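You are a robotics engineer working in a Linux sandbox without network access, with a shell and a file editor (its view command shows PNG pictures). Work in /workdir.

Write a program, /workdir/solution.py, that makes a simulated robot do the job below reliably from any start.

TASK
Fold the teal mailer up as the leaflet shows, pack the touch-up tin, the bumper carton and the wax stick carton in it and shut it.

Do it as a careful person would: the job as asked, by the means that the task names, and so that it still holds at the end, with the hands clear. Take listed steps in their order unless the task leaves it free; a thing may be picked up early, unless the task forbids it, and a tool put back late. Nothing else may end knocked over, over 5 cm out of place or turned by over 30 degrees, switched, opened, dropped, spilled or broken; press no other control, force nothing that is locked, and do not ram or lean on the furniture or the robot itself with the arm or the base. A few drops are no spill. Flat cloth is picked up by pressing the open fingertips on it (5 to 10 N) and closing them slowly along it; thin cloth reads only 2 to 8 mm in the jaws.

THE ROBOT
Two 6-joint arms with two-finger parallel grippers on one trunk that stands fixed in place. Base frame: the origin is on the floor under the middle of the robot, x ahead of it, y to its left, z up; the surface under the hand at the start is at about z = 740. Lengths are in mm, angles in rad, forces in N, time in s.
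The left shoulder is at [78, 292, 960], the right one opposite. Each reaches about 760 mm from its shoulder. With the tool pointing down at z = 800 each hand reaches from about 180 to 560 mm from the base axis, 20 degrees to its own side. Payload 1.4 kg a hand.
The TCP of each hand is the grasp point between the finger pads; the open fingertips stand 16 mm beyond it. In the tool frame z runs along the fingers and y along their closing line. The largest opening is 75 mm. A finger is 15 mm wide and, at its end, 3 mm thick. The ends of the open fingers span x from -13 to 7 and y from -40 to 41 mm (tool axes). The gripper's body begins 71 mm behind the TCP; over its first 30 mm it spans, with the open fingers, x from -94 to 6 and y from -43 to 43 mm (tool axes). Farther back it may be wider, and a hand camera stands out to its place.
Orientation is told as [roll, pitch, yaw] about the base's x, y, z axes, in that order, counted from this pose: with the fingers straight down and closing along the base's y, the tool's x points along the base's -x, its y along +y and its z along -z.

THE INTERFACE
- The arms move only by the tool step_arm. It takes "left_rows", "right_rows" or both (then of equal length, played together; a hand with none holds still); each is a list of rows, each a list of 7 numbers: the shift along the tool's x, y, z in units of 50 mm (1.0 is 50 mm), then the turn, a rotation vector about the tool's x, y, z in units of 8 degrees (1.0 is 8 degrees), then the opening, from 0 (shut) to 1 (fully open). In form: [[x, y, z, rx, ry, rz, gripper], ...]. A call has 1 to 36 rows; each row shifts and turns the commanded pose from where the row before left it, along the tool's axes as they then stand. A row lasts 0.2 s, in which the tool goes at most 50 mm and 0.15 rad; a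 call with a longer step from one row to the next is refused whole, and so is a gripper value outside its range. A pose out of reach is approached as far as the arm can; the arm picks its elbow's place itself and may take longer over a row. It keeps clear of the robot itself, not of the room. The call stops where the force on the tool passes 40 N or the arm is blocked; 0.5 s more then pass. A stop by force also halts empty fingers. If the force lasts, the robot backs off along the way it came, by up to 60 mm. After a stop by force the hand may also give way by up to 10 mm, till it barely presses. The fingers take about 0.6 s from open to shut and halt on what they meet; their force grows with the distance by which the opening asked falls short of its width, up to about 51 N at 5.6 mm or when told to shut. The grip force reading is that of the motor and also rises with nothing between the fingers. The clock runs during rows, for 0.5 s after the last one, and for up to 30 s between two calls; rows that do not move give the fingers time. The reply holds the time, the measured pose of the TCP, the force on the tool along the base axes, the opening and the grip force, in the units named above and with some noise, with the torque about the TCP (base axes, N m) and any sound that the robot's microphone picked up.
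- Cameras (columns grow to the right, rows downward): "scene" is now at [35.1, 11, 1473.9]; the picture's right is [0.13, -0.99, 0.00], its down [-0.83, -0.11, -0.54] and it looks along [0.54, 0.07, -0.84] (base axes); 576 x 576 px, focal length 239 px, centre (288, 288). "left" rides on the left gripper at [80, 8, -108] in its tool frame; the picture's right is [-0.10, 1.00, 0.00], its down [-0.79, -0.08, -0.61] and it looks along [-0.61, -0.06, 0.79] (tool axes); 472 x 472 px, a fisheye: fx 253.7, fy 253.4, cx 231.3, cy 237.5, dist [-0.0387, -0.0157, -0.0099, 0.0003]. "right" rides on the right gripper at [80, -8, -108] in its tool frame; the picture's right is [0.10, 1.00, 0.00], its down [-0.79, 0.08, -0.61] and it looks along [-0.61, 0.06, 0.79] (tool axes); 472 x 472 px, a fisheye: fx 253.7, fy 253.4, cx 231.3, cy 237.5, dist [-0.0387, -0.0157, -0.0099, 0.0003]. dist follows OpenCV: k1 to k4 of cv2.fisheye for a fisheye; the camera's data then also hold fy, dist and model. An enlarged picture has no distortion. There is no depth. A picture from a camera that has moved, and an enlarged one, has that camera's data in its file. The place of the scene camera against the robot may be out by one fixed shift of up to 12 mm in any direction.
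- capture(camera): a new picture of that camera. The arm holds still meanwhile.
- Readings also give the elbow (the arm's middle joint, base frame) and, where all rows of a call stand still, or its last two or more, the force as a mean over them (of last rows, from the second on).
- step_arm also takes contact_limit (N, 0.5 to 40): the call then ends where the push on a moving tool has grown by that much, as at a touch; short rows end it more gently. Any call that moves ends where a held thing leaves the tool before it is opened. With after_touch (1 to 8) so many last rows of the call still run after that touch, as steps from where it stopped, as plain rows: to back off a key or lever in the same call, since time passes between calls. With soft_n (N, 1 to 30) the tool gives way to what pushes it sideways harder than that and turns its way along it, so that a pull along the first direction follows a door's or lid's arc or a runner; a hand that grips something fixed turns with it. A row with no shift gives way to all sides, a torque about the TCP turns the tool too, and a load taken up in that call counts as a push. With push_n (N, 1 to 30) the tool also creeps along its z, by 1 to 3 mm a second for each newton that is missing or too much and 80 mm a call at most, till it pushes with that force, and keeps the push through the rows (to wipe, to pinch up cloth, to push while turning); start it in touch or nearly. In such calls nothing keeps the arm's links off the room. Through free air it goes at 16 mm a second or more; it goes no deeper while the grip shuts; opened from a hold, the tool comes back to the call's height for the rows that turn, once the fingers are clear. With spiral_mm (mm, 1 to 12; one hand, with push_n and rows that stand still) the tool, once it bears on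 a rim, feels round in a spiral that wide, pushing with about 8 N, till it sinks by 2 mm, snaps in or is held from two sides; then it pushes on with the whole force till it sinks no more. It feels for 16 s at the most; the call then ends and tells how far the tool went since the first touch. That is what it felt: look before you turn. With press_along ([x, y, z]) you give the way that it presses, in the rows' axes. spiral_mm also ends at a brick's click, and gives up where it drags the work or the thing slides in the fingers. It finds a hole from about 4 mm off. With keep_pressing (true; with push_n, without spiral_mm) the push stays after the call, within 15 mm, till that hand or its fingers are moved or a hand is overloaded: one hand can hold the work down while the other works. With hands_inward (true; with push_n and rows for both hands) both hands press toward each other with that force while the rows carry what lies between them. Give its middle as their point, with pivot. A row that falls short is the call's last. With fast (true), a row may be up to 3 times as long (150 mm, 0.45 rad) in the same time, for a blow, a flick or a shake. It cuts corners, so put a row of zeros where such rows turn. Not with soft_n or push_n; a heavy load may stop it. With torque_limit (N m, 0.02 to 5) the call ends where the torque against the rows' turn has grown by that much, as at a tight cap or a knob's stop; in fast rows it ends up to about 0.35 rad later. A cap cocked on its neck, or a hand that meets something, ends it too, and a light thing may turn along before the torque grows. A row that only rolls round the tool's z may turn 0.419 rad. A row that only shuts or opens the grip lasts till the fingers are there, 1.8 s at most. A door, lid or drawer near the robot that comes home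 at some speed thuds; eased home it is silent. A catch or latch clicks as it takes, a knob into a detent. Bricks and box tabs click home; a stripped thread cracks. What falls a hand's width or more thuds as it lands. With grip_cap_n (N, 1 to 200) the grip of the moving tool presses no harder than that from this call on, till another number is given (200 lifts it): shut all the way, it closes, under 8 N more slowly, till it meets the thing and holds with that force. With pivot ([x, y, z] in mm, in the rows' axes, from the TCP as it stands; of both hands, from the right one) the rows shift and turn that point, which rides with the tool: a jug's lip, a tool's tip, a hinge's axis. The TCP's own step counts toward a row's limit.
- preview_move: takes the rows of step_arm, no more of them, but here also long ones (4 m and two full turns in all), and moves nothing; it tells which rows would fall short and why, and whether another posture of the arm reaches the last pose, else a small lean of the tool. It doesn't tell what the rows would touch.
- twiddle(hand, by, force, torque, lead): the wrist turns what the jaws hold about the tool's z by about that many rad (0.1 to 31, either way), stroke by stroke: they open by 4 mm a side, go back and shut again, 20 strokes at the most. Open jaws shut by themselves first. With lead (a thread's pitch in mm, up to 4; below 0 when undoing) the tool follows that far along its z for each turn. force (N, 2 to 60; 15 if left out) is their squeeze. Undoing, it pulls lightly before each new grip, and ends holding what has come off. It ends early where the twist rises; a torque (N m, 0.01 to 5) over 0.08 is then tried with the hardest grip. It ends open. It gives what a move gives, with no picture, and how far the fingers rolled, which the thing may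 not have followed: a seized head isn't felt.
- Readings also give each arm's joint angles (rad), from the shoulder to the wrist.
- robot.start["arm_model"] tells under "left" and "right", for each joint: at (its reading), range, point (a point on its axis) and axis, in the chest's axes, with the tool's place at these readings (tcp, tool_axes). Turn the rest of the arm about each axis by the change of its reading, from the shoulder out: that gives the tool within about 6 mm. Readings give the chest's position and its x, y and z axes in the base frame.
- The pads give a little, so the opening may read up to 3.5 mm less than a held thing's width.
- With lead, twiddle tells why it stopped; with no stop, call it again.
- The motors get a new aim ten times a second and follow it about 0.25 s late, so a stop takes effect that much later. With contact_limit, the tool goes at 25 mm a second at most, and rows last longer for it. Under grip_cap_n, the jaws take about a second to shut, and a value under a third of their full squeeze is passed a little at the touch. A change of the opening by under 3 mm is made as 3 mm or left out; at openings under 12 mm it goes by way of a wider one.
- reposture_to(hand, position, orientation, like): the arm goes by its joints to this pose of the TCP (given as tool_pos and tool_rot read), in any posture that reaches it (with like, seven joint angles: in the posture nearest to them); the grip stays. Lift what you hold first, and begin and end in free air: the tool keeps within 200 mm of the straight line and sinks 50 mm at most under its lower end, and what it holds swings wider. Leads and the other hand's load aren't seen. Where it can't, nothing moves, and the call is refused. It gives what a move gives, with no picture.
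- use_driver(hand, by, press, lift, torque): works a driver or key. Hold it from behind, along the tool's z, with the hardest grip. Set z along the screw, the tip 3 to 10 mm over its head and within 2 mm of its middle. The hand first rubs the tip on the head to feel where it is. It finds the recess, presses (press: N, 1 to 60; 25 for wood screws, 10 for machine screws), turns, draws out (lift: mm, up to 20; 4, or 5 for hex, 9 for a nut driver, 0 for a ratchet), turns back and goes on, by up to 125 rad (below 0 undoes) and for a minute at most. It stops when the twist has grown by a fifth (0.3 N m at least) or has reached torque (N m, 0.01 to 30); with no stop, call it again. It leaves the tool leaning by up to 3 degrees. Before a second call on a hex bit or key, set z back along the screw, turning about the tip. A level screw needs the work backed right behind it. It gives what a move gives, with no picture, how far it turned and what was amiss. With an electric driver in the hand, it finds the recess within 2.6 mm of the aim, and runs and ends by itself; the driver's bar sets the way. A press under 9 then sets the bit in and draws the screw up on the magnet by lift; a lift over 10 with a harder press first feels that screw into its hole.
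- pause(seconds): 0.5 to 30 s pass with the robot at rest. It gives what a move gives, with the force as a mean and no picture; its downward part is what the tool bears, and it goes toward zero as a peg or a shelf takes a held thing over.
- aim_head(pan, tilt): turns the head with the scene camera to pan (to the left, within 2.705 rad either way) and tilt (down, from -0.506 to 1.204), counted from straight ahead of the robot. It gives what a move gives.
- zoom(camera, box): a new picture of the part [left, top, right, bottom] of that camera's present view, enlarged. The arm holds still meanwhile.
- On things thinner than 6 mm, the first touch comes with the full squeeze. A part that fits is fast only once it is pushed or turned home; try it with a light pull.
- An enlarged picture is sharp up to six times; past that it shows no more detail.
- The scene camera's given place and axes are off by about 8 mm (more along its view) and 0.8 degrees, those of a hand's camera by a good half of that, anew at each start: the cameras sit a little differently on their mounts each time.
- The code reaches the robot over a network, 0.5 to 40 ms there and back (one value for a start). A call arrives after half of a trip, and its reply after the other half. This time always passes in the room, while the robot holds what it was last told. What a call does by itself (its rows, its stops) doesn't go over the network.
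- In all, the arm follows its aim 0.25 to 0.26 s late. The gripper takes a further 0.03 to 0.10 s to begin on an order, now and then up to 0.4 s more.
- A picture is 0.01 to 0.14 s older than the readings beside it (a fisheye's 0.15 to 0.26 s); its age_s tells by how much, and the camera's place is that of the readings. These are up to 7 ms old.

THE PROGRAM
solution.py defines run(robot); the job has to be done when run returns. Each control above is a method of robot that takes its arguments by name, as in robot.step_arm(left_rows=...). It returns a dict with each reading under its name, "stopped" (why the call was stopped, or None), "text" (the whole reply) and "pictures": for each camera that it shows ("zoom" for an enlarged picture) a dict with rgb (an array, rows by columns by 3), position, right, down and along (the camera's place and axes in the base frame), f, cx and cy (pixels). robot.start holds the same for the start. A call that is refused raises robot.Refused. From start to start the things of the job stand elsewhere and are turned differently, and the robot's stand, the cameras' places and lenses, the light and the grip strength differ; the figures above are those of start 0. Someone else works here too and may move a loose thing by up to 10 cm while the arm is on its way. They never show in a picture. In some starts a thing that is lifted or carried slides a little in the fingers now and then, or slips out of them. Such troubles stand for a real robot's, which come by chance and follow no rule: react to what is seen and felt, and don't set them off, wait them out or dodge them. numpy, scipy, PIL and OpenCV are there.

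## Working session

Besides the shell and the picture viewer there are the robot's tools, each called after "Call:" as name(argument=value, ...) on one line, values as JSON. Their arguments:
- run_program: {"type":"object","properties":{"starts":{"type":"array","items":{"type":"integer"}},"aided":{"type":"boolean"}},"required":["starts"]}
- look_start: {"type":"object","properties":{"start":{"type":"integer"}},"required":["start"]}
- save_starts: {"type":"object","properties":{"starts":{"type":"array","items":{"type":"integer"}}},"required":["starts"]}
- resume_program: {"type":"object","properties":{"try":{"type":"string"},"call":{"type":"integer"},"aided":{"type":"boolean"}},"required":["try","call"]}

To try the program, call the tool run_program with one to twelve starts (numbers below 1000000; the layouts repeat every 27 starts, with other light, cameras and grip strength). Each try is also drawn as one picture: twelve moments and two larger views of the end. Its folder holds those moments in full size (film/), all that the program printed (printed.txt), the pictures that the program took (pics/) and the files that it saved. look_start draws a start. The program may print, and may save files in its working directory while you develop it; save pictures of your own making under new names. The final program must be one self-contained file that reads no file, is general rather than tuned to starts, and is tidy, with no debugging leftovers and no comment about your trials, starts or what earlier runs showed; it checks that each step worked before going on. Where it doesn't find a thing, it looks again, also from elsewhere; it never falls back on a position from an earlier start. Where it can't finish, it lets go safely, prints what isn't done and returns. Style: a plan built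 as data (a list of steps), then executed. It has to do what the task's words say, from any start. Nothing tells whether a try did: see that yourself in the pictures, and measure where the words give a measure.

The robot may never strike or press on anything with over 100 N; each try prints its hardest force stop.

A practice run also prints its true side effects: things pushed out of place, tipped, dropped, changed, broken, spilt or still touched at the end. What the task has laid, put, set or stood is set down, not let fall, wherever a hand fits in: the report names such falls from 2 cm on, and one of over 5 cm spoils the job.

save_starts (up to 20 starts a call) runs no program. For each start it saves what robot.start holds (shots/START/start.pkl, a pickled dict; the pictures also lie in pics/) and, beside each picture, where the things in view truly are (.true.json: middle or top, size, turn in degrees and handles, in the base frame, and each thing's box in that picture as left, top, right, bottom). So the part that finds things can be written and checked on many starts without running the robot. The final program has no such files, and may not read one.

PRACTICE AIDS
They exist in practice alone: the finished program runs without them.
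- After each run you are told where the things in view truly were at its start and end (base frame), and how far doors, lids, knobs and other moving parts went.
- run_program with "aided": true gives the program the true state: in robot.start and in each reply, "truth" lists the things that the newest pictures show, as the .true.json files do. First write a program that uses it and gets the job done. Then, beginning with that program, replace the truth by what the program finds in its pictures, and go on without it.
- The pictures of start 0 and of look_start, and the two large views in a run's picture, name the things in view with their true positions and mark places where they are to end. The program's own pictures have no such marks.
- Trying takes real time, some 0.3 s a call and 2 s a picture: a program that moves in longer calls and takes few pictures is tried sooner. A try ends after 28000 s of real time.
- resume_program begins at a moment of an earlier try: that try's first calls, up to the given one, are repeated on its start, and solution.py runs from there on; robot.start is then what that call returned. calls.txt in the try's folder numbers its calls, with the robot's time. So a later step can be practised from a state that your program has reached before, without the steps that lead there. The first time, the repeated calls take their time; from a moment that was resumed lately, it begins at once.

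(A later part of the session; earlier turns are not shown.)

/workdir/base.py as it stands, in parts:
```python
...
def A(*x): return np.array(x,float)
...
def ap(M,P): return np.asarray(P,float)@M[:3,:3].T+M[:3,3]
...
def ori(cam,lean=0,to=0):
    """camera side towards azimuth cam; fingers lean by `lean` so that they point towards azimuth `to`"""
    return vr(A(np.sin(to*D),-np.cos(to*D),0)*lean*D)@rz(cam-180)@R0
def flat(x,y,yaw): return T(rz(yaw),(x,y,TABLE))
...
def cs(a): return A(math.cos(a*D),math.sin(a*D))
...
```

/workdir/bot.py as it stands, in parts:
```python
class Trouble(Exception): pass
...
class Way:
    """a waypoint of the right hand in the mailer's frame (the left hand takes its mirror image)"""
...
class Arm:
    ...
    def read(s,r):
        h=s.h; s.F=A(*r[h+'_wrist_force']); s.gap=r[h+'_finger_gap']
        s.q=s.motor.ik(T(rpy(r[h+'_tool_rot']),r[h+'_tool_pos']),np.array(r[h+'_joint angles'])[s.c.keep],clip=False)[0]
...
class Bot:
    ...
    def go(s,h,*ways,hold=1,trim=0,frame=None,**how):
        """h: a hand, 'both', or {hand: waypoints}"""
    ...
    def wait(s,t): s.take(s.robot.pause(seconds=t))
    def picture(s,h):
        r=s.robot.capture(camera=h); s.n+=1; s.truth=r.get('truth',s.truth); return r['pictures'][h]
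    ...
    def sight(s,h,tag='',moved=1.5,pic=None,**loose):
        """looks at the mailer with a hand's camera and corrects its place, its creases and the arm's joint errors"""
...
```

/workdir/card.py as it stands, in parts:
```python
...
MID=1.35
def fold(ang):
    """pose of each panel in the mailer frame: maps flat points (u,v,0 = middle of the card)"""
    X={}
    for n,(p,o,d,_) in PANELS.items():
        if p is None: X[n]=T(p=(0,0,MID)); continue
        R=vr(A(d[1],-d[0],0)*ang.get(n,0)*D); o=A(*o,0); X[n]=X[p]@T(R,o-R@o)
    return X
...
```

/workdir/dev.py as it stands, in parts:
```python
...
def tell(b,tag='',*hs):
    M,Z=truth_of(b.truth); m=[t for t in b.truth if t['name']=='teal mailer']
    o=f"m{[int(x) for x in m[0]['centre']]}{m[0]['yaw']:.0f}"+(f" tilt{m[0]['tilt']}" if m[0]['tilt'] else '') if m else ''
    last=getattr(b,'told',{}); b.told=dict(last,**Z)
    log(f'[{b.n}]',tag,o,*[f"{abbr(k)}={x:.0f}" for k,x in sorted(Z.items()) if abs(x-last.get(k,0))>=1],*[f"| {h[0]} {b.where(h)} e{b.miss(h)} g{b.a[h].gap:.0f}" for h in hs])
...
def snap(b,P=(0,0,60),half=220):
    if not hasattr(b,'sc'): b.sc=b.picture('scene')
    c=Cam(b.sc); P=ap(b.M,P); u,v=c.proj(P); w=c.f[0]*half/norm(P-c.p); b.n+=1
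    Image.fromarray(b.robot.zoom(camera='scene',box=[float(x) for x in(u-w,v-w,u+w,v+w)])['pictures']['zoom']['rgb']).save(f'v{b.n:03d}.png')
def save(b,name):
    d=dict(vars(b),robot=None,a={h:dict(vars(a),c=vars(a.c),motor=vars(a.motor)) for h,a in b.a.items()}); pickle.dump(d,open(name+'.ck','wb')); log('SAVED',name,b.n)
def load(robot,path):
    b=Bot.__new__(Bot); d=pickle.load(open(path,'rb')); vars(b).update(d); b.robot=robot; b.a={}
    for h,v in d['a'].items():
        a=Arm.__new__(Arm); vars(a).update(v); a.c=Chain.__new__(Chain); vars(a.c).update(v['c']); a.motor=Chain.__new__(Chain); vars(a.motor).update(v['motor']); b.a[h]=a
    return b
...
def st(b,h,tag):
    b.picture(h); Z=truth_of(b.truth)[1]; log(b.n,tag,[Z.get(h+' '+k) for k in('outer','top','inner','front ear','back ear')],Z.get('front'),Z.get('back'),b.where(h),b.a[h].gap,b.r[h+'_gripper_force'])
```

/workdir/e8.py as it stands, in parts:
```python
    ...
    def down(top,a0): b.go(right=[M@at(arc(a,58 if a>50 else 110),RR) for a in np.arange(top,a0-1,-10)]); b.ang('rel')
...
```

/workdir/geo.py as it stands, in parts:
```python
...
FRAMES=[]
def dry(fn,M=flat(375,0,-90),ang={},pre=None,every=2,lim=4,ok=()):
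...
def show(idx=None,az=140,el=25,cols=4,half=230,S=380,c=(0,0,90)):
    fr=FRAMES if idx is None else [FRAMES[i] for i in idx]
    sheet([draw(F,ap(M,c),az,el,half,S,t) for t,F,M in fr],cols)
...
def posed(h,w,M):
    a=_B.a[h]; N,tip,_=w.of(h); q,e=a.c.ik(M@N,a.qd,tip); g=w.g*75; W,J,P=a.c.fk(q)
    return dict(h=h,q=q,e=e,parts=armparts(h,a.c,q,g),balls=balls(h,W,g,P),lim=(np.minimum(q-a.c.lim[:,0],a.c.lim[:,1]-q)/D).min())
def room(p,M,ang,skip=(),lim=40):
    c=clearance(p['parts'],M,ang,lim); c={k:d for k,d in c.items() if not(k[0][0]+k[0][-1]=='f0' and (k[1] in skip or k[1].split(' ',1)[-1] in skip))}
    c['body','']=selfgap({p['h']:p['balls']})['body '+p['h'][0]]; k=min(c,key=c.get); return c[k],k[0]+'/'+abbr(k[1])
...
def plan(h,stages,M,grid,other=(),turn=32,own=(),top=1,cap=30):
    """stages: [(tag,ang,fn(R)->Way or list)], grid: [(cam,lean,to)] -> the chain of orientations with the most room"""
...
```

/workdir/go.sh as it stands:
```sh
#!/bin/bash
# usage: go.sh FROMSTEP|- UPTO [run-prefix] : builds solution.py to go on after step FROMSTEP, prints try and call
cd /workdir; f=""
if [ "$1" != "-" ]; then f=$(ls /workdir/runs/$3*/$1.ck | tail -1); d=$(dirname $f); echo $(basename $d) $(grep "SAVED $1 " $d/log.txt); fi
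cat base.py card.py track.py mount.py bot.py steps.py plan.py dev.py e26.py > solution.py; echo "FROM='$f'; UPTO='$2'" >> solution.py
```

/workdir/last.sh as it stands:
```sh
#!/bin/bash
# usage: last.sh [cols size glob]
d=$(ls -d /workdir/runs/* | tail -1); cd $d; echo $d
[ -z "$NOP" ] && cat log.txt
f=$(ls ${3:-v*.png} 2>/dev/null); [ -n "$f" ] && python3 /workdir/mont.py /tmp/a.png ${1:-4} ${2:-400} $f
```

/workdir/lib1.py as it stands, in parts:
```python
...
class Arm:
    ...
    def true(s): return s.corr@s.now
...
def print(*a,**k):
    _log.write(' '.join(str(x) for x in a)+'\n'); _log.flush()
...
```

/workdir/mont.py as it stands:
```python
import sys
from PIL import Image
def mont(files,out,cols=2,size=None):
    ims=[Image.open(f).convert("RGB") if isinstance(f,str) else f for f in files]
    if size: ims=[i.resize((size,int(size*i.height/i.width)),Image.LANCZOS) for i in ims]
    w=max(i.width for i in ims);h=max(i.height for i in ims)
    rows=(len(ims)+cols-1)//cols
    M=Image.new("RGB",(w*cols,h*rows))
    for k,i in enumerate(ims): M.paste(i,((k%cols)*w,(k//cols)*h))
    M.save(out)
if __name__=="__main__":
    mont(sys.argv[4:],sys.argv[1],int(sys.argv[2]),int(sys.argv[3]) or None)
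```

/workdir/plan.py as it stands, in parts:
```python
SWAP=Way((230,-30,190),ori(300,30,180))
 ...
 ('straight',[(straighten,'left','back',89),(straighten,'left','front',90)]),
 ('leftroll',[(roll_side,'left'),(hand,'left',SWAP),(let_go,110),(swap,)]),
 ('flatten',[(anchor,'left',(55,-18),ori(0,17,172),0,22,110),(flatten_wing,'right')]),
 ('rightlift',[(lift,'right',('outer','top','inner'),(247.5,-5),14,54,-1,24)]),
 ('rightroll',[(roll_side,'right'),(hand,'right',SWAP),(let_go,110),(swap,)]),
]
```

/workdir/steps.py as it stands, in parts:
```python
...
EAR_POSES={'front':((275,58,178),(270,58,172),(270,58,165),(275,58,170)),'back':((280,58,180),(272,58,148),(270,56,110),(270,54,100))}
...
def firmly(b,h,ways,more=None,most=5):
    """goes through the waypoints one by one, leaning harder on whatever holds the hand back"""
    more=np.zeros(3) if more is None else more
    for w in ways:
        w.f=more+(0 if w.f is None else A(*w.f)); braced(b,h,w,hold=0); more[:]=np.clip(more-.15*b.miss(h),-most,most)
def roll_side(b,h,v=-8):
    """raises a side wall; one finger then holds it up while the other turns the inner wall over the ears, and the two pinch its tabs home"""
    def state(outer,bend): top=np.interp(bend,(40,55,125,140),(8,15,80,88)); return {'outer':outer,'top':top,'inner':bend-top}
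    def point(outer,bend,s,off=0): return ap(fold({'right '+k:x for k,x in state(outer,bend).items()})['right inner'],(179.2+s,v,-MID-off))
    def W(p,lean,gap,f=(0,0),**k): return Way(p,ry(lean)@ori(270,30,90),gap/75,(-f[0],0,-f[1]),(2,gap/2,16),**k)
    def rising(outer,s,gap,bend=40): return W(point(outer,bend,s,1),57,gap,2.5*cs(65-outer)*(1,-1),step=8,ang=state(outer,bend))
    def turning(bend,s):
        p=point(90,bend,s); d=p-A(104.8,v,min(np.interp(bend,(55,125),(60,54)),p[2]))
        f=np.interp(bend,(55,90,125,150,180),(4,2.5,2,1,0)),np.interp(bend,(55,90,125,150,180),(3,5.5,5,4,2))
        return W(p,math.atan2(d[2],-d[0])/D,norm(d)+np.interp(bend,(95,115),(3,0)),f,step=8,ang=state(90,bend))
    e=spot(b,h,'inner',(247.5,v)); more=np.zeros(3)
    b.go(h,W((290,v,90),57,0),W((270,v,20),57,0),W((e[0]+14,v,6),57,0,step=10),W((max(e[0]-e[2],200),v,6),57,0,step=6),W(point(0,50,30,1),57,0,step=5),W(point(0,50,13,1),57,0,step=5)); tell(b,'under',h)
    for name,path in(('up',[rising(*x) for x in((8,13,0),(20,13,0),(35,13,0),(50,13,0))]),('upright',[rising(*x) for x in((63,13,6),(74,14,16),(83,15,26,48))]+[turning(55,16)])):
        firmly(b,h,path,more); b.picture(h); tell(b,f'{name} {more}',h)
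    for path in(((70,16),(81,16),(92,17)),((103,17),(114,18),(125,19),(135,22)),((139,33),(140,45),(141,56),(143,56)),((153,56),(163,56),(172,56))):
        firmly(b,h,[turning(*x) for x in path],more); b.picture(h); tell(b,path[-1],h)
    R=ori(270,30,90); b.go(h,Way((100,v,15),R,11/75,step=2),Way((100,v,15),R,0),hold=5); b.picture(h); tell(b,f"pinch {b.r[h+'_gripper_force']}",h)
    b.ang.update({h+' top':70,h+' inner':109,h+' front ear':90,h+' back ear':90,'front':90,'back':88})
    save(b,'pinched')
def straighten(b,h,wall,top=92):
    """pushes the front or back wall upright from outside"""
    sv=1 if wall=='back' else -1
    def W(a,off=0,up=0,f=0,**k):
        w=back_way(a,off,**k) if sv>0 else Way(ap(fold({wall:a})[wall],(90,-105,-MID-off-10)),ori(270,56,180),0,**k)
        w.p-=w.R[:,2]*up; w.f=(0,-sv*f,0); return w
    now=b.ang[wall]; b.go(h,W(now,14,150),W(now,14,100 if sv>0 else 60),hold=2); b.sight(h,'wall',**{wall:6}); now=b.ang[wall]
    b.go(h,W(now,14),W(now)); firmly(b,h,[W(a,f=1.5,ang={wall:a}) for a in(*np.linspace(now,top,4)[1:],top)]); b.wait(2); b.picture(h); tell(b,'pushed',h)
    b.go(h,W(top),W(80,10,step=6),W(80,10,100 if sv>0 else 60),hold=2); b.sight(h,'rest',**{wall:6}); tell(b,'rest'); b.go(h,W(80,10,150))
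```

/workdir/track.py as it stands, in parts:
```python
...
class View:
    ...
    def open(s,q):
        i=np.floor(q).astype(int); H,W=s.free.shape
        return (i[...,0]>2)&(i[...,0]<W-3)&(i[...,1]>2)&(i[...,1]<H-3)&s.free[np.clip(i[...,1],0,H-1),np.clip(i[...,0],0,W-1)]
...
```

```bash
cd /workdir && python3 - <<'E'
s=open('steps.py').read()
old=s[s.index("    for path in(((70,16)"):s.index("def straighten")]
new='''    for path in(((70,16),(81,16),(92,17)),((103,17),(114,18),(125,19),(135,22)),((139,33),(140,45),(141,48)),((153,48),(163,48))):
        firmly(b,h,[turning(*x) for x in path],more); b.picture(h); tell(b,path[-1],h)
    R=ori(270,30,90); b.clicks=0
    for grip in(6,9,12):
        b.go(h,Way((98,v,28),R,20/75,step=3),Way((100,v,30),R,0),hold=5,grip_cap_n=200); st(b,h,'pinch')
        b.go(h,Way((100,v,30),R,14/75),hold=3); b.go(h,Way((100,v,30),R,0),hold=8,grip_cap_n=grip)
        for z,f in((26,.5),(22,1),(18,1.5)):
            if b.clicks<2: b.go(h,Way((100,v,z),R,0,(0,0,-f*grip),step=2),hold=4); st(b,h,z)
        b.go(h,Way((99,v,22),R,24/75),hold=3,grip_cap_n=200)
        if b.clicks>1: break
    else: raise Trouble('the tabs did not click')
    b.ang.update({h+' top':81.5,h+' inner':98,h+' front ear':90,h+' back ear':90,'front':90,'back':88})
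    b.go(h,Way((99,v-40,100),R),hold=2); b.picture(h); tell(b,'rolled')
'''
s=s.replace(old,new)
open('steps.py','w').write(s)
E
./go.sh straight rightroll 073
```

```text
073_start0 SAVED straight 277
```

Call:
resume_program(try="073_start0", call=277, aided=true)

```text
start 0: the program ran to its end; ended at 622 s after 125 calls; force stops 0; side effects: none; picture: runs/079_start0/film.png
truly, at the start (base frame, mm): teal mailer middle [440.0, 57.0, 741.0], turned -71.0 degrees; touch-up tin middle [645.0, 437.0, 751.0], turned 155.0 degrees; teal mailer inside top [444.0, 58.0, 743.0], turned -71.0 degrees; bumper carton middle [640.0, -152.0, 750.0], turned 142.0 degrees; wax stick carton middle [466.0, -243.0, 749.0], turned 179.0 degrees; teal mailer right front ear middle [397.0, -91.0, 741.0], turned to -0.0 degrees (shut 90.0, open 0.0); teal mailer front wall middle [355.0, 26.0, 741.0], turned to 0.0 degrees (shut 90.0, open 0.0); teal mailer left front ear middle [314.0, 145.0, 741.0], turned to -0.0 degrees (shut 90.0, open 0.0); teal mailer right outer wall middle [486.0, -74.0, 741.0], turned to -0.0 degrees (shut 90.0, open 0.0); teal mailer right wall top middle [498.0, -109.0, 741.0], turned to 0.0 degrees (shut 90.0, open 0.0); teal mailer left wall top middle [382.0, 222.0, 741.0], turned to 0.0 degrees (shut 90.0, open 0.0); teal mailer left outer wall middle [394.0, 187.0, 741.0], turned to -0.0 degrees (shut 90.0, open 0.0); teal mailer left inner wall middle [369.0, 258.0, 741.0], turned to 0.0 degrees (shut 90.0, open 0.0); teal mailer right inner wall middle [511.0, -144.0, 741.0], turned to 0.0 degrees (shut 90.0, open 0.0); teal mailer left back ear middle [483.0, 204.0, 741.0], turned to 0.0 degrees (shut 90.0,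 open 0.0); teal mailer right back ear middle [566.0, -32.0, 741.0], turned to 0.0 degrees (shut 90.0, open 0.0)
truly, at the end (base frame, mm): teal mailer middle [404.0, -2.0, 741.0], turned -86.0 degrees; teal mailer inside top [408.0, -2.0, 743.0], turned -86.0 degrees; bumper carton middle [640.0, -152.0, 750.0], turned 142.0 degrees; wax stick carton middle [516.0, -248.0, 749.0], turned 174.0 degrees; teal mailer left lid wing middle [455.0, 119.0, 865.0], turned to 0.3 degrees (shut 90.0, open 0.0); teal mailer right lid wing middle [474.0, -115.0, 865.0], turned to -4.0 degrees (shut 90.0, open 0.0); teal mailer left wall top middle [397.0, 98.0, 811.0], turned to 81.0 degrees (shut 90.0, open 0.0); teal mailer right wall top middle [412.0, -102.0, 811.0], turned to 81.3 degrees (shut 90.0, open 0.0); teal mailer left outer wall middle [397.0, 101.0, 776.0], turned to 89.7 degrees (shut 90.0, open 0.0); teal mailer left inner wall middle [398.0, 94.0, 778.0], turned to 98.3 degrees (shut 90.0, open 0.0); teal mailer right outer wall middle [412.0, -106.0, 776.0], turned to 89.7 degrees (shut 90.0, open 0.0); teal mailer right inner wall middle [411.0, -99.0, 778.0], turned to 98.1 degrees (shut 90.0, open 0.0); teal mailer right back ear middle [443.0, -100.0, 775.0], turned to 89.5 degrees (shut 90.0, open 0.0); teal mailer tuck flap middle [467.0, 2.0, 951.0], turned to -0.0 degrees (shut 90.0, open 0.0); teal mailer lid middle [464.0, 2.0, 865.0], turned to -1.3 degrees (shut 90.0, open 0.0); teal mailer front wall middle [348.0, -7.0, 776.0], turned to 89.2 degrees (shut 90.0, open 0.0)
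truly, parts that move: teal mailer right front ear turns from 90 (shut) to 0 (open) degrees: -0 at the start, -0 to 91.5 on the way, 89.5 at the end; teal mailer front wall turns from 90 (shut) to 0 (open) degrees: 0 at the start, 0 to 92.4 on the way, 89.2 at the end; teal mailer left front ear turns from 90 (shut) to 0 (open) degrees: -0 at the start, -0 to 90.6 on the way, 89.5 at the end; teal mailer right outer wall turns from 90 (shut) to 0 (open) degrees: -0 at the start, -0 to 90.4 on the way, 89.7 at the end; teal mailer right wall top turns from 90 (shut) to 0 (open) degrees: 0 at the start, -0.8 to 99.4 on the way, 81.3 at the end; teal mailer left wall top turns from 90 (shut) to 0 (open) degrees: 0 at the start, 0 to 98.9 on the way, 81 at the end; teal mailer left outer wall turns from 90 (shut) to 0 (open) degrees: -0 at the start, -0 to 90.4 on the way, 89.7 at the end; teal mailer left inner wall turns from 90 (shut) to 0 (open) degrees: 0 at the start, 0 to 109.9 on the way, 98.3 at the end
```

```bash
cd /workdir && ./last.sh 4 400 nothing
```

```text
/workdir/runs/079_start0
== leftroll
[278] under m[404, -2, 741]-86 li=32 lo=6 lt=10 | l [189.9  -6.1  10.1] e[ 0.7  1.9 -1.2] g0
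[283] up [ 1.3 -0.2 -0.6] m[404, -2, 741]-86 li=26 lo=53 lt=8 | l [151.6 -11.5  72.2] e[-2.1 -3.5 -0.8] g0
[288] upright [ 1.7  0.1 -0.2] m[404, -2, 741]-86 lbe=90 li=39 lo=90 lt=18 | l [89.4 -8.5 85.4] e[ 0.2 -0.5 -1.8] g35
[292] (92, 17) m[404, -3, 741]-86 li=41 lt=59 | l [81.4 -7.1 72.8] e[ 0.4  0.9 -2.6] g35
[297] (135, 22) m[404, -3, 741]-86 li=44 lt=98 | l [79.8 -9.2 52.8] e[-0.2 -1.2 -3.3] g24
[301] (141, 48) m[404, -3, 741]-86 li=46 lo=89 | l [66.  -6.6 34.3] e[0.8 1.4 0.3] g38
[304] (163, 48) m[404, -3, 741]-86 li=66 lo=90 lt=95 | l [82.  -6.4 28.3] e[0.9 1.6 3.4] g24
306 pinch [90.0, 70.2, 109.8, 89.6, 89.6] 91.1 87.1 [101.   -5.4  31.6] 8.5 51.0
310 26 [90.0, 70.4, 109.7, 89.6, 89.6] 91.1 86.7 [101.1  -7.7  28.9] 8.8 19.1
312 22 [90.0, 70.8, 109.3, 89.6, 89.6] 91.1 86.7 [100.8  -8.7  28.2] 8.8 19.2
!! 313  heard:click, click
314 18 [89.9, 80.1, 100.2, 89.6, 89.5] 91.1 87.3 [100.9  -8.8  26.4] 9.0 19.8
[317] rolled m[404, -3, 741]-86 front=88 li=98 lt=81
SAVED leftroll 320
== flatten
[322] see l anchor 90 0.77 [ 3.1  0.8 -1.8] lid:1/-1
[324] held [-2.7  3.1 24.5] m[404, -3, 741]-86 | l [ 55.5 -16.7  -0.4] e[ 0.5  1.3 -2.4] g0
[326] see r wing 176 0.78 [-1.5 -0.6  0.8] rbe:92/94 rfe:88/90
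[328] pushed m[404, -3, 741]-86 lid=-3 rw=-28 | r [136.1  81.3 117.4] e[ 2.7 -6.6 -9.7] g0
[330] see r rest 190 0.81 [ 0.1 -0.7 -0.6] rbe:92/94
[330] rest m[404, -3, 741]-86 lid=-2 rw=-4
SAVED flatten 330
== rightlift
[333] see r lift 180 0.82 [-1.1 -0.7  0.9] rbe:91/94
[333] bend 1 m[404, -3, 741]-86
[335] in m[404, -3, 741]-86 | r [240.5  -7.9   0.4] e[-7.  -2.9  0.4] g75
[338] 18 m[404, -3, 741]-86 ri=8 rt=8 | r [239.2  -7.4  21.4] e[-4.7 -2.4 -1.8] g75
[340] 36 m[404, -3, 741]-86 ri=18 rt=15 | r [232.2  -7.8  38.9] e[-1.7 -2.8 -3.6] g67
[342] 54 m[404, -3, 741]-86 ri=36 rt=14 | r [218.4  -7.6  54.5] e[-0.1 -2.6 -3.4] g60
[346] see r lift 227 0.86 [-0.6  1.8 -0. ] rbe:91/94
[346] bend 19 m[405, -3, 741]-86 ri=16 rt=-1
SAVED rightlift 347
== rightroll
[348] under m[405, -3, 741]-86 ri=28 ro=8 rt=7 | r [191.6 -10.1   9.1] e[ 2.4 -2.1 -2.3] g0
[353] up [ 0.8  0.5 -0.2] m[405, -3, 741]-86 ri=22 ro=52 rt=5 | r [153.4  -9.2  72. ] e[-0.2 -1.2 -1. ] g0
[358] upright [0.4 0.8 0.5] m[405, -3, 741]-86 ri=33 ro=90 rt=14 | r [91.8 -8.2 87.3] e[ 2.5 -0.2  0.1] g34
[362] (92, 17) m[405, -3, 741]-86 ri=35 rt=61 | r [81.1 -6.4 74.2] e[ 0.1  1.6 -1.2] g34
[367] (135, 22) m[405, -3, 741]-86 ri=40 rt=99 | r [78.3 -7.6 53.7] e[-1.6  0.4 -2.4] g25
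[371] (141, 48) m[405, -3, 741]-86 rbe=92 ri=48 | r [ 65.  -10.1  31. ] e[-0.1 -2.1 -2.9] g38
!! 373 stopped in row 1 (right hand): the held thing left the tool
[375] (163, 48) m[405, -2, 741]-86 rbe=89 ri=77 rt=88 | r [82.8 -6.3 23.8] e[ 1.7  1.7 -1.1] g24
377 pinch [90.0, 69.0, 111.1, 89.6, 89.6] 88.4 88.2 [100.5  -6.4  26.4] 8.3 51.3
381 26 [89.7, 69.5, 107.0, 89.5, 89.6] 88.4 88.2 [99.6 -8.3 27.5] 11.6 5.8
383 22 [89.8, 69.5, 107.1, 89.5, 89.5] 88.4 88.2 [99.1 -8.1 23.1] 11.7 7.0
385 18 [89.8, 69.5, 107.4, 89.5, 89.5] 88.4 88.2 [99.  -8.  15.8] 11.9 6.9
388 pinch [90.0, 68.2, 111.8, 89.6, 89.6] 87.9 88.2 [100.5  -7.2  25.8] 8.3 51.3
392 26 [89.9, 69.3, 109.4, 89.5, 89.5] 88.0 88.3 [100.1  -7.7  28.6] 10.0 6.2
394 22 [89.9, 69.3, 109.6, 89.5, 89.5] 88.0 88.3 [99.7 -8.1 20. ] 10.2 6.9
!! 395  heard:click, click
396 18 [89.7, 81.0, 99.3, 89.5, 89.5] 88.6 88.6 [100.8 -13.9   4.3] 8.8 28.2
[399] rolled m[404, -2, 741]-86 ri=98 rt=81
SAVED rightroll 402
```

```bash
cd /workdir
python3 - <<'E'
import json,cv2,numpy as np
from PIL import Image
rows=[]
for s in (0,3,6,9,14,18):
    im=np.array(Image.open(f'shots/{s}/pics/000_scene.png').convert('RGB')); rows.append(im[60:430,:])
Image.fromarray(np.vstack([np.hstack(rows[:3]),np.hstack(rows[3:])])).save('/tmp/a.png')
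t=json.load(open('shots/3/pics/000_scene.true.json')); print([x for x in (t if isinstance(t,list) else t.get('things',t)) if 'now' not in x])
for s in range(20):
    t=json.load(open(f'shots/{s}/pics/000_scene.true.json')); t=t if isinstance(t,list) else t['things']
    print(s,*[f"{x['name'][:3]} {[int(c) for c in x['centre'][:2]]} {x['yaw']:.0f} {[int(c) for c in x['size']] if s<3 else ''}" for x in t if 'now' not in x and 'centre' in x])
E
```

```text
[{'name': 'teal mailer', 'centre': [355.0, 83.0, 741.0], 'size': [206.0, 113.0, 3.0], 'yaw': -73.0, 'tilt': 0, 'foot_top_z': [740.0, 743.0], 'box': [230, 283, 303, 331]}, {'name': 'touch-up tin', 'centre': [559.0, 389.0, 751.0], 'size': [54.0, 54.0, 22.0], 'yaw': 30.0, 'tilt': 0, 'foot_top_z': [740.0, 762.0], 'box': [174, 238, 190, 254]}, {'name': 'teal mailer inside', 'top': [359.0, 84.0, 743.0], 'size': [162.0, 86.0], 'yaw': -73.0}, {'name': 'bumper carton', 'centre': [418.0, -270.0, 750.0], 'size': [70.0, 45.0, 20.0], 'yaw': -79.0, 'tilt': 0, 'foot_top_z': [740.0, 760.0], 'box': [368, 283, 393, 301]}, {'name': 'wax stick carton', 'centre': [569.0, -295.0, 749.0], 'size': [80.0, 28.0, 19.0], 'yaw': -69.0, 'tilt': 0, 'foot_top_z': [740.0, 759.0], 'box': [370, 246, 394, 261]}]
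0 tea [440, 57] -71 [206, 113, 3] tou [645, 437] 155 [54, 54, 22] bum [640, -152] 142 [70, 45, 20] wax [466, -243] 179 [80, 28, 19]
1 tea [461, 11] -57 [206, 113, 3] tou [534, 298] -71 [54, 54, 22] bum [467, -381] 167 [70, 45, 20] wax [714, -113] 85 [80, 28, 19]
2 tea [318, 161] -90 [206, 113, 3] tou [542, 418] 157 [54, 54, 22] bum [520, -54] -152 [70, 45, 20] wax [496, -177] 99 [80, 28, 19]
3 tea [355, 83] -73  tou [559, 389] 30  bum [418, -270] -79  wax [569, -295] -69 
4 tea [356, 84] -74  tou [608, 343] 3  bum [431, -290] -28  wax [545, -87] -155 
5 tea [317, 143] -59  tou [342, 491] 169  bum [548, 14] 15  wax [410, -204] -118 
6 tea [474, -93] 34  tou [476, 261] 165  bum [509, -363] -17  wax [647, -328] -174 
7 tea [358, 160] -87  tou [506, 486] 120  bum [511, -163] -87  wax [586, -21] -147 
8 tea [523, 59] 59  tou [547, 517] -33  bum [380, -231] -100  wax [605, -267] 40 
9 tea [257, 43] -77  tou [395, 390] 66  bum [407, -277] -168  wax [563, -113] -24 
10 tea [319, 81] -74  tou [418, 450] 75  bum [340, -258] -55  wax [598, -184] -23 
11 tea [264, 10] -65  tou [365, 314] 30  bum [282, -309] -162  wax [519, -268] 126 
12 tea [433, 77] -55  tou [694, 330] -61  bum [468, -335] 161  wax [651, -54] -43 
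13 tea [371, 111] -67  tou [508, 403] 65  bum [557, -189] -136  wax [659, -190] -174 
14 tea [449, -102] -111  tou [422, 200] 8  bum [680, -373] -11  wax [492, -407] 117 
15 tea [389, -37] -123  tou [487, 276] 172  bum [357, -299] -69  wax [556, -313] 72 
16 tea [328, -144] -65  tou [466, 159] -12  bum [490, -431] -93  wax [641, -254] 66 
17 tea [399, -69] -78  tou [659, 185] -17  bum [330, -364] -5  wax [627, -228] 156 
18 tea [329, -120] -120  tou [567, 55] -89  bum [267, -418] 179  wax [528, -467] -91 
19 tea [380, -76] -77  tou [512, 192] -6  bum [563, -361] 154  wax [676, -259] 6 
```

View /tmp/a.png

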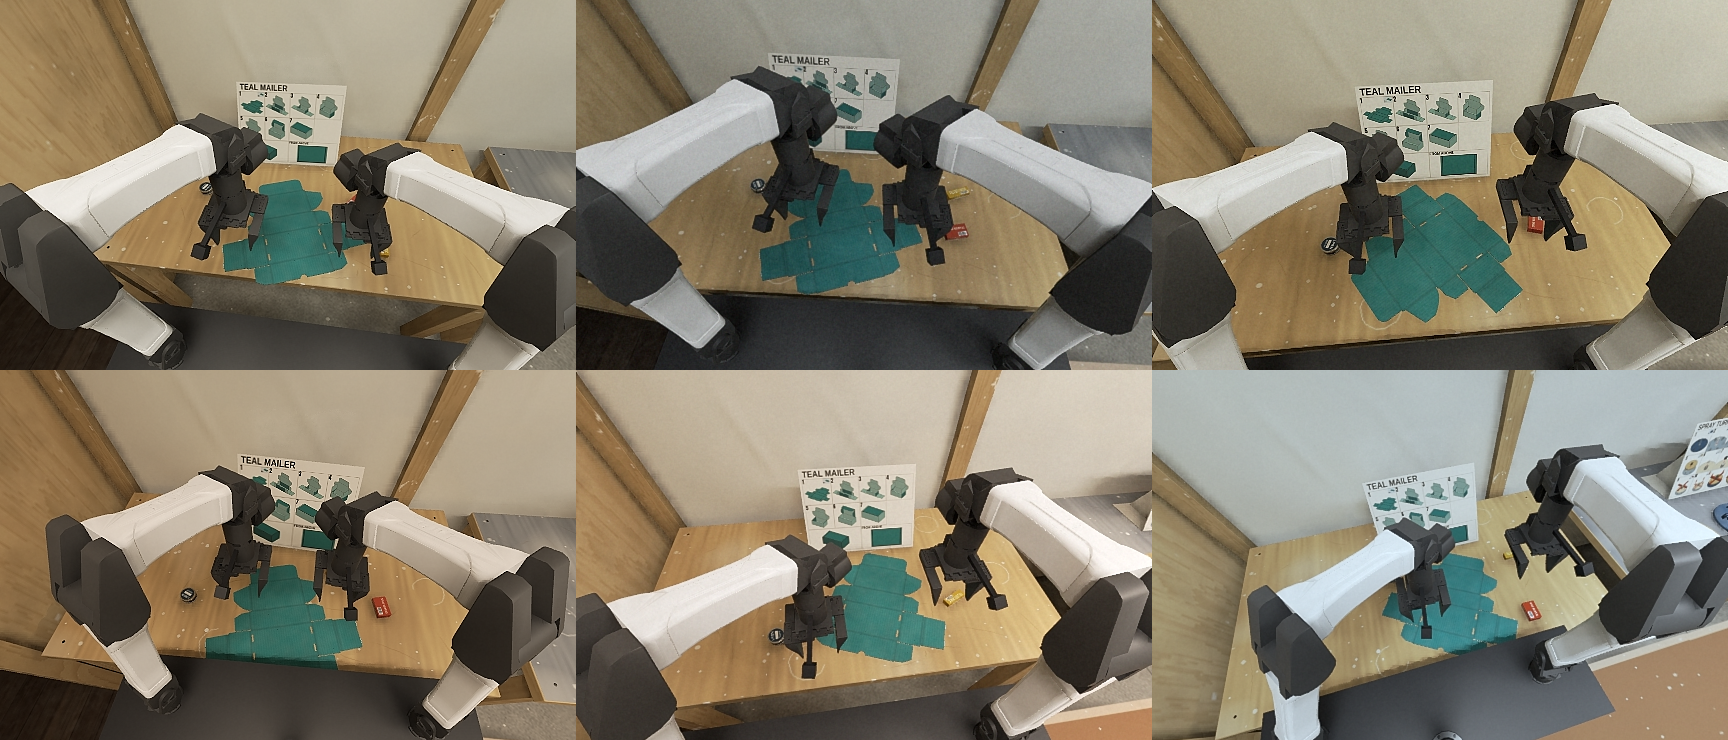

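```bash
cd /workdir && cat > d14.py <<'E'
from geo import *
M=flat(405,0,-90)
BOX={'front':89,'back':88,**{f'{h} {k}':x for h in HANDS for k,x in(('front ear',90),('back ear',90),('outer',90),('top',81.5),('inner',98))}}
def grip(ang,u,s,phi,flip,g=3/75):
    X=fold(ang)['tuck']; c,sn=cs(phi); z=-X[:3,:3]@A(c,sn,0); y=X[:3,2]*flip
    return Way(ap(X,(u,235+s,0)),np.c_[np.cross(y,z),y,z],g)
if __name__=='__main__':
  for flip in(1,-1):
    for phi in(15,30,45,60,75,90):
        o=[]
        for lid,t in((0,0),(0,30),(0,60),(0,75),(0,90),(0,105),(-15,90),(-15,105)):
            an=dict(BOX,lid=lid,tuck=t,**{'left wing':92,'right wing':92}); w=grip(an,55,25,phi,flip); p=posed('right',w,M)
            o.append(f"{room(p,M,an,('tuck',))[0]:.0f}/{p['lim']:.0f}" if p['e']<1 else f"x{p['e']:.0f}")
        print(flip,phi,w.R[:,0],o)
E
python3 d14.py
```

```text
1 15 [ 0.3  1.  -0. ] ['6/16', '6/22', '6/26', '6/16', 'x2', 'x7', '4/19', '-3/3']
1 30 [ 0.5  0.9 -0. ] ['3/31', '3/39', '3/31', '3/19', 'x4', 'x13', '3/21', 'x3']
1 45 [ 0.7  0.7 -0. ] ['1/29', '1/53', '1/32', '1/23', 'x5', 'x17', '1/24', 'x4']
1 60 [ 0.9  0.5 -0. ] ['2/15', '2/57', '2/37', '2/26', 'x3', 'x18', '2/30', 'x3']
1 75 [ 1.   0.3 -0. ] ['x21', '3/52', '3/46', '3/35', '3/3', 'x16', '3/39', '3/3']
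1 90 [ 1.  0. -0.] ['x10', '5/37', '5/46', '5/37', '5/10', 'x13', '5/40', '5/11']
-1 15 [-0.3 -1.   0. ] ['x1', '6/7', '3/16', '1/21', '-2/11', 'x1', '-2/21', '-4/15']
-1 30 [-0.5 -0.9  0. ] ['3/10', '3/13', '3/19', '3/23', '2/3', 'x7', '2/23', '-3/7']
-1 45 [-0.7 -0.7  0. ] ['1/12', '1/13', '1/19', '1/23', 'x2', 'x12', '1/23', '-4/3']
-1 60 [-0.9 -0.5  0. ] ['2/10', '2/10', '2/16', '2/21', 'x4', 'x17', '2/22', 'x3']
-1 75 [-1.  -0.3  0. ] ['2/7', '2/5', '2/11', '2/18', 'x4', 'x19', '2/19', 'x3']
-1 90 [-1. -0.  0.] ['x3', 'x4', '5/4', '5/12', 'x2', 'x17', '5/14', 'x2']
```

```bash
cd /workdir && python3 - <<'E'
s=open('steps.py').read()
s+='''def tuck_way(b,g,back=0,f=None,step=25,**ang):
    X=fold(dict(b.ang,**ang))['tuck']; z=-X[:3,:3]@A(*cs(50),0); y=X[:3,2]
    return Way(ap(X,(50,247,0))-back*z,np.c_[np.cross(y,z),y,z],g/75,f,ang=ang or None,step=step)
def hold_lid(b,h):
    """takes the upright tuck flap between the fingers and bears down on it"""
    b.go(h,tuck_way(b,50,150),tuck_way(b,50,85),hold=2); b.sight(h,'tuck',moved=3,lid=4,tuck=4)
    b.go(h,tuck_way(b,50),tuck_way(b,14),trim=1); b.go(h,tuck_way(b,0),hold=4); b.go(h,tuck_way(b,0,f=(0,0,-3)),tuck_way(b,0,f=(0,0,-6))); tell(b,'holding',h)
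def release_lid(b,h): b.go(h,tuck_way(b,0),tuck_way(b,20),tuck_way(b,40),tuck_way(b,40,110))
def fold_wing(b,h,top=160):
    """a shut finger sweeps a wing of the lid round its crease, far enough that it springs back to a right angle"""
    def W(a,off=0,up=0,f=0,**k):
        X=fold(dict(b.ang,**{'right wing':a}))['right wing']; R=ori(*[np.interp(a,(0,45,90,150),c) for c in zip(*EAR_POSES['back'])])
        return Way(ap(X,(92.4+np.interp(a,(0,90,140),(46,38,46)),186,-MID-4-off))-R[:,2]*up,R,0,X[:3,2]*f,**k)
    now=b.ang[h+' wing']; b.go(h,W(now,14,up=130),W(now,14,up=55),hold=2); b.sight(h,'wing',wing=6,lid=3); now=b.ang[h+' wing']; tell(b,'over',h)
    b.go(h,W(now,12,step=12))
    for lo,hi in((now,50),(50,100),(100,top)):
        b.go(h,*[W(a,f=2*(a>15),step=8,ang={'wing':a}) for a in np.linspace(lo,hi,6)[1:]]); b.picture(h); tell(b,hi,h)
    b.wait(3); rest=top*.58
    b.go(h,*[W(a,step=10,ang={'wing':max(a,rest)}) for a in np.linspace(top,rest-10,6)[1:]],W(rest-10,6,up=40),W(rest-10,6,up=70),hold=2); b.sight(h,'rest',wing=10,lid=3); tell(b,'rest')
def bend_tuck(b,h):
    """the hand that holds the tuck flap turns it round its crease"""
    for lid,t in((-3,25),(-8,55),(-15,80),(-20,98)): b.go(h,tuck_way(b,0,f=(0,0,-6),step=8,lid=lid,tuck=t)); b.picture(h); tell(b,t,h)
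    b.wait(2); b.go(h,tuck_way(b,0,f=(0,0,-4),step=8,lid=-5,tuck=70),tuck_way(b,0,step=8,lid=0,tuck=54)); release_lid(b,h); b.sight(h,'rest',moved=4,lid=6,tuck=8); tell(b,'rest')
def corner_way(b,lid,tuck,s,tilt,off=0,f=0,u=0,step=6):
    """one fingertip on the tuck flap, s from its crease, the other across the corner on the lid"""
    X=fold(dict(b.ang,lid=lid,tuck=tuck)); R=ori(0,tilt,90); p=ap(X['tuck'],(u,235+s,-MID-off)); n=-X['lid'][:3,2]
    across=R[:,1]*np.sign(R[1,1]); gap=((ap(X['lid'],(u,235,-MID-off))-p)@n)/(across@n)
    return Way(p,R,min(gap,75)/75,R[:,2]*f,(2,-min(gap,75)/2*np.sign(R[1,1]),16),dict(lid=lid,tuck=tuck),step)
def shut_lid(b,h):
    """straddles the corner between lid and tuck flap, so that the opening sets their angle, and steers the flap in behind the front wall"""
    W=lambda *a,**k:corner_way(b,*a,**k); lid,t=b.ang['lid'],b.ang['tuck']
    w=W(lid,t,44,0,6); b.go(h,Way(w.p+A(0,0,50),w.R,w.g,tip=w.tip),w,hold=2); b.sight(h,'corner',lid=4,tuck=4)
    for x in((8,70,44,0),(16,85,44,0),(24,98,42,0),(32,108,40,2),(45,113,38,10),(57,113,36,20),(63,110,34,26),(68,105,32,30)):
        b.go(h,W(*x,f=3),hold=2); b.picture(h); tell(b,x,h); snap(b,(0,0,100),150)
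'''
open('steps.py','w').write(s)
s=open('plan.py').read()
s=s.replace("(let_go,110),(swap,)]),\n]","""(let_go,110),(swap,)]),
 ('leftwing',[(hold_lid,'right'),(fold_wing,'left'),(hand,'left',SWAP),(release_lid,'right'),(swap,)]),
 ('rightwing',[(hold_lid,'left'),(fold_wing,'right'),(hand,'right',SWAP)]),
 ('tuck',[(bend_tuck,'left'),(swap,)]),
 ('shut',[(shut_lid,'right')]),
]""")
open('plan.py','w').write(s)
E
cat > d15.py <<'E'
import geo; from geo import *
exec(open('/workdir/plan.py').read(),vars(geo))
BOX={'front':89,'back':88,**{f'{h} {k}':x for h in HANDS for k,x in(('front ear',90),('back ear',90),('outer',90),('top',81.5),('inner',98))}}
def fn(b):
    for name,calls in geo.PLAN:
        if name in('leftwing','rightwing','tuck','shut'):
            print('==',name)
            for f,*a in calls: f(b,*a)
dry(fn,flat(405,0,-90),BOX,pre=geo.swap,ok=('tuck','wing'))
print(len(FRAMES)); show([2,5,7,len(FRAMES)-14,len(FRAMES)-10,len(FRAMES)-7,len(FRAMES)-4,len(FRAMES)-1],az=110,el=15,c=(0,0,160),half=260)
E
python3 d15.py
```

```text
== leftwing
UNREACH right 6 [ 15.2  35.7  53.3  80.4  51.2 -70.3]
see tuck r:J4=3
holding r:f+1/tuck=-1 r:f-1/tuck=-1
UNREACH left 5 [ -4.3  53.4  59.7  73.7  32.3 -18.1]
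see wing r:f+1/tuck=-1 r:f-1/tuck=-1 l:J4=3
50 r:f+1/tuck=-1 r:f-1/tuck=-1
100 r:f+1/tuck=-1 r:f-1/tuck=-1
160 r:f+1/tuck=-1 r:f-1/tuck=-1
see rest r:f+1/tuck=-1 r:f-1/tuck=-1
== rightwing
UNREACH left 6 [ 15.2  35.7  53.3  80.4  51.2 -70.3]
see tuck r:f+1/tuck=-1 r:f-1/tuck=-1 r:J4=3 l:J4=3
holding l:f+1/tuck=-1 l:f-1/tuck=-1
UNREACH right 5 [ -4.3  53.4  59.8  73.7  32.3 -18.1]
see wing l:f+1/tuck=-1 l:f-1/tuck=-1 r:J4=3
50 l:f+1/tuck=-1 l:f-1/tuck=-1
100 l:f+1/tuck=-1 l:f-1/tuck=-1
160 l:f+1/tuck=-1 l:f-1/tuck=-1
see rest l:f+1/tuck=-1 l:f-1/tuck=-1
== tuck
25 l:f+1/tuck=-1 l:f-1/tuck=-1
55 l:f+1/tuck=-1 l:f-1/tuck=-1
80 l:f+1/tuck=-2 l:f-1/tuck=-1
98 l:f+1/tuck=-1 l:f-1/tuck=-1
see rest l:f+1/tuck=-2 l:f-1/tuck=-1
== shut
UNREACH right 20 [ 41.4  53.1  29.   85.   90.5 -50.5]
see corner r:J4=3
UNREACH right 18 [ 42.8  55.8  29.   85.   91.1 -40.8]
(8, 70, 44, 0) r:J4=3
UNREACH right 25 [ 43.7  58.5  29.   85.   91.2 -38.3]
(16, 85, 44, 0) r:J4=3
(24, 98, 42, 0) r:J4=3 r:f-0/lid=3
(32, 108, 40, 2) r:f-0/lid=1
(45, 113, 38, 10) r:f-0/lid=1
(57, 113, 36, 20) r:f-0/lid=1
(63, 110, 34, 26) r:f-0/lid=-0
(68, 105, 32, 30) r:f-0/lid=0
34
```

View /tmp/a.png

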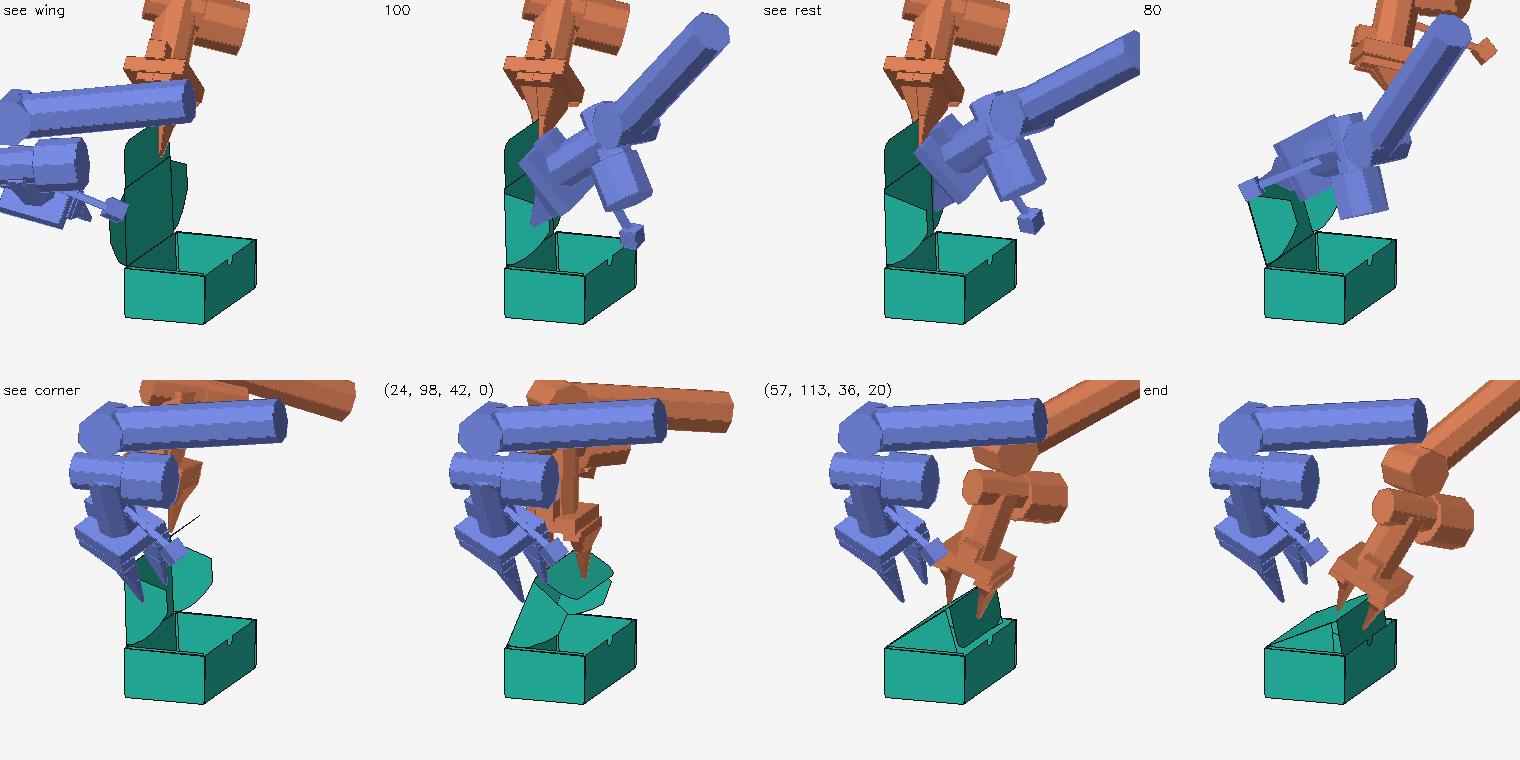

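```bash
cd /workdir && sed -i 's/R=ori(0,tilt,90); p=ap/R=rx(tilt)@ori(0,28,180); p=ap/' steps.py && python3 d15.py | tail -11 && ./go.sh rightroll shut 079
```

```text
== shut
UNREACH right 3 [ 32.7  44.9  45.3  73.8  66.7 -54. ]
see corner r:J4=3
(16, 85, 44, 0) r:f-0/lid=0
(24, 98, 42, 0) r:f-0/lid=-0
(32, 108, 40, 2) r:f-0/lid=-0
(45, 113, 38, 10) r:f-0/lid=-0
(57, 113, 36, 20) r:f-0/lid=-1
(63, 110, 34, 26) r:f-0/lid=0
(68, 105, 32, 30) r:f-0/lid=-0
34
079_start0 SAVED rightroll 402
```

Call:
resume_program(try="079_start0", call=402, aided=true)

```text
start 0: the program ran to its end; ended at 733 s after 81 calls; force stops 0; side effects: kit box lid is still touched; kit box flap is still touched; picture: runs/080_start0/film.png
truly, at the start (base frame, mm): teal mailer middle [440.0, 57.0, 741.0], turned -71.0 degrees; touch-up tin middle [645.0, 437.0, 751.0], turned 155.0 degrees; teal mailer inside top [444.0, 58.0, 743.0], turned -71.0 degrees; bumper carton middle [640.0, -152.0, 750.0], turned 142.0 degrees; wax stick carton middle [466.0, -243.0, 749.0], turned 179.0 degrees; teal mailer right front ear middle [397.0, -91.0, 741.0], turned to -0.0 degrees (shut 90.0, open 0.0); teal mailer front wall middle [355.0, 26.0, 741.0], turned to 0.0 degrees (shut 90.0, open 0.0); teal mailer left front ear middle [314.0, 145.0, 741.0], turned to -0.0 degrees (shut 90.0, open 0.0); teal mailer right outer wall middle [486.0, -74.0, 741.0], turned to -0.0 degrees (shut 90.0, open 0.0); teal mailer right wall top middle [498.0, -109.0, 741.0], turned to 0.0 degrees (shut 90.0, open 0.0); teal mailer left wall top middle [382.0, 222.0, 741.0], turned to 0.0 degrees (shut 90.0, open 0.0); teal mailer left outer wall middle [394.0, 187.0, 741.0],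 turned to -0.0 degrees (shut 90.0, open 0.0); teal mailer left inner wall middle [369.0, 258.0, 741.0], turned to 0.0 degrees (shut 90.0, open 0.0); teal mailer right inner wall middle [511.0, -144.0, 741.0], turned to 0.0 degrees (shut 90.0, open 0.0); teal mailer left back ear middle [483.0, 204.0, 741.0], turned to 0.0 degrees (shut 90.0, open 0.0); teal mailer right back ear middle [566.0, -32.0, 741.0], turned to 0.0 degrees (shut 90.0, open 0.0)
truly, at the end (base frame, mm): teal mailer middle [407.0, -4.0, 741.0], turned -86.0 degrees; touch-up tin middle [645.0, 437.0, 751.0], turned 155.0 degrees; teal mailer inside top [411.0, -3.0, 743.0], turned -86.0 degrees; bumper carton middle [640.0, -152.0, 750.0], turned 142.0 degrees; wax stick carton middle [516.0, -248.0, 749.0], turned 174.0 degrees; teal mailer tuck flap middle [363.0, -6.0, 835.0], turned to 112.3 degrees (shut 90.0, open 0.0); teal mailer lid middle [414.0, -3.0, 838.0], turned to 58.8 degrees (shut 90.0, open 0.0); teal mailer front wall middle [350.0, -7.0, 776.0], turned to 89.5 degrees (shut 90.0, open 0.0); teal mailer left lid wing middle [396.0, 85.0, 816.0], turned to 95.2 degrees (shut 90.0, open 0.0); teal mailer right lid wing middle [407.0, -93.0, 816.0], turned to 97.4 degrees (shut 90.0, open 0.0); teal mailer left wall top middle [401.0, 96.0, 811.0], turned to 81.1 degrees (shut 90.0, open 0.0); teal mailer right wall top middle [413.0, -104.0, 811.0], turned to 81.4 degrees (shut 90.0, open 0.0); teal mailer back wall middle [463.0, 0.0, 776.0], turned to 91.1 degrees (shut 90.0, open 0.0); teal mailer left front ear middle [369.0, 94.0, 775.0], turned to 89.5 degrees (shut 90.0, open 0.0); teal mailer left inner wall middle [401.0, 93.0, 778.0], turned to 98.2 degrees (shut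 90.0, open 0.0); teal mailer right front ear middle [382.0, -106.0, 775.0], turned to 89.5 degrees (shut 90.0, open 0.0)
truly, parts that move: teal mailer right front ear turns from 90 (shut) to 0 (open) degrees: -0 at the start, -0 to 91.5 on the way, 89.5 at the end; teal mailer front wall turns from 90 (shut) to 0 (open) degrees: 0 at the start, 0 to 92.4 on the way, 89.5 at the end; teal mailer left front ear turns from 90 (shut) to 0 (open) degrees: -0 at the start, -0 to 90.6 on the way, 89.5 at the end; teal mailer right outer wall turns from 90 (shut) to 0 (open) degrees: -0 at the start, -0 to 90.4 on the way, 89.7 at the end; teal mailer right wall top turns from 90 (shut) to 0 (open) degrees: 0 at the start, -0.8 to 99.4 on the way, 81.4 at the end; teal mailer left wall top turns from 90 (shut) to 0 (open) degrees: 0 at the start, 0 to 98.9 on the way, 81.1 at the end; teal mailer left outer wall turns from 90 (shut) to 0 (open) degrees: -0 at the start, -0 to 90.4 on the way, 89.7 at the end; teal mailer left inner wall turns from 90 (shut) to 0 (open) degrees: 0 at the start, 0 to 109.9 on the way, 98.2 at the end
```

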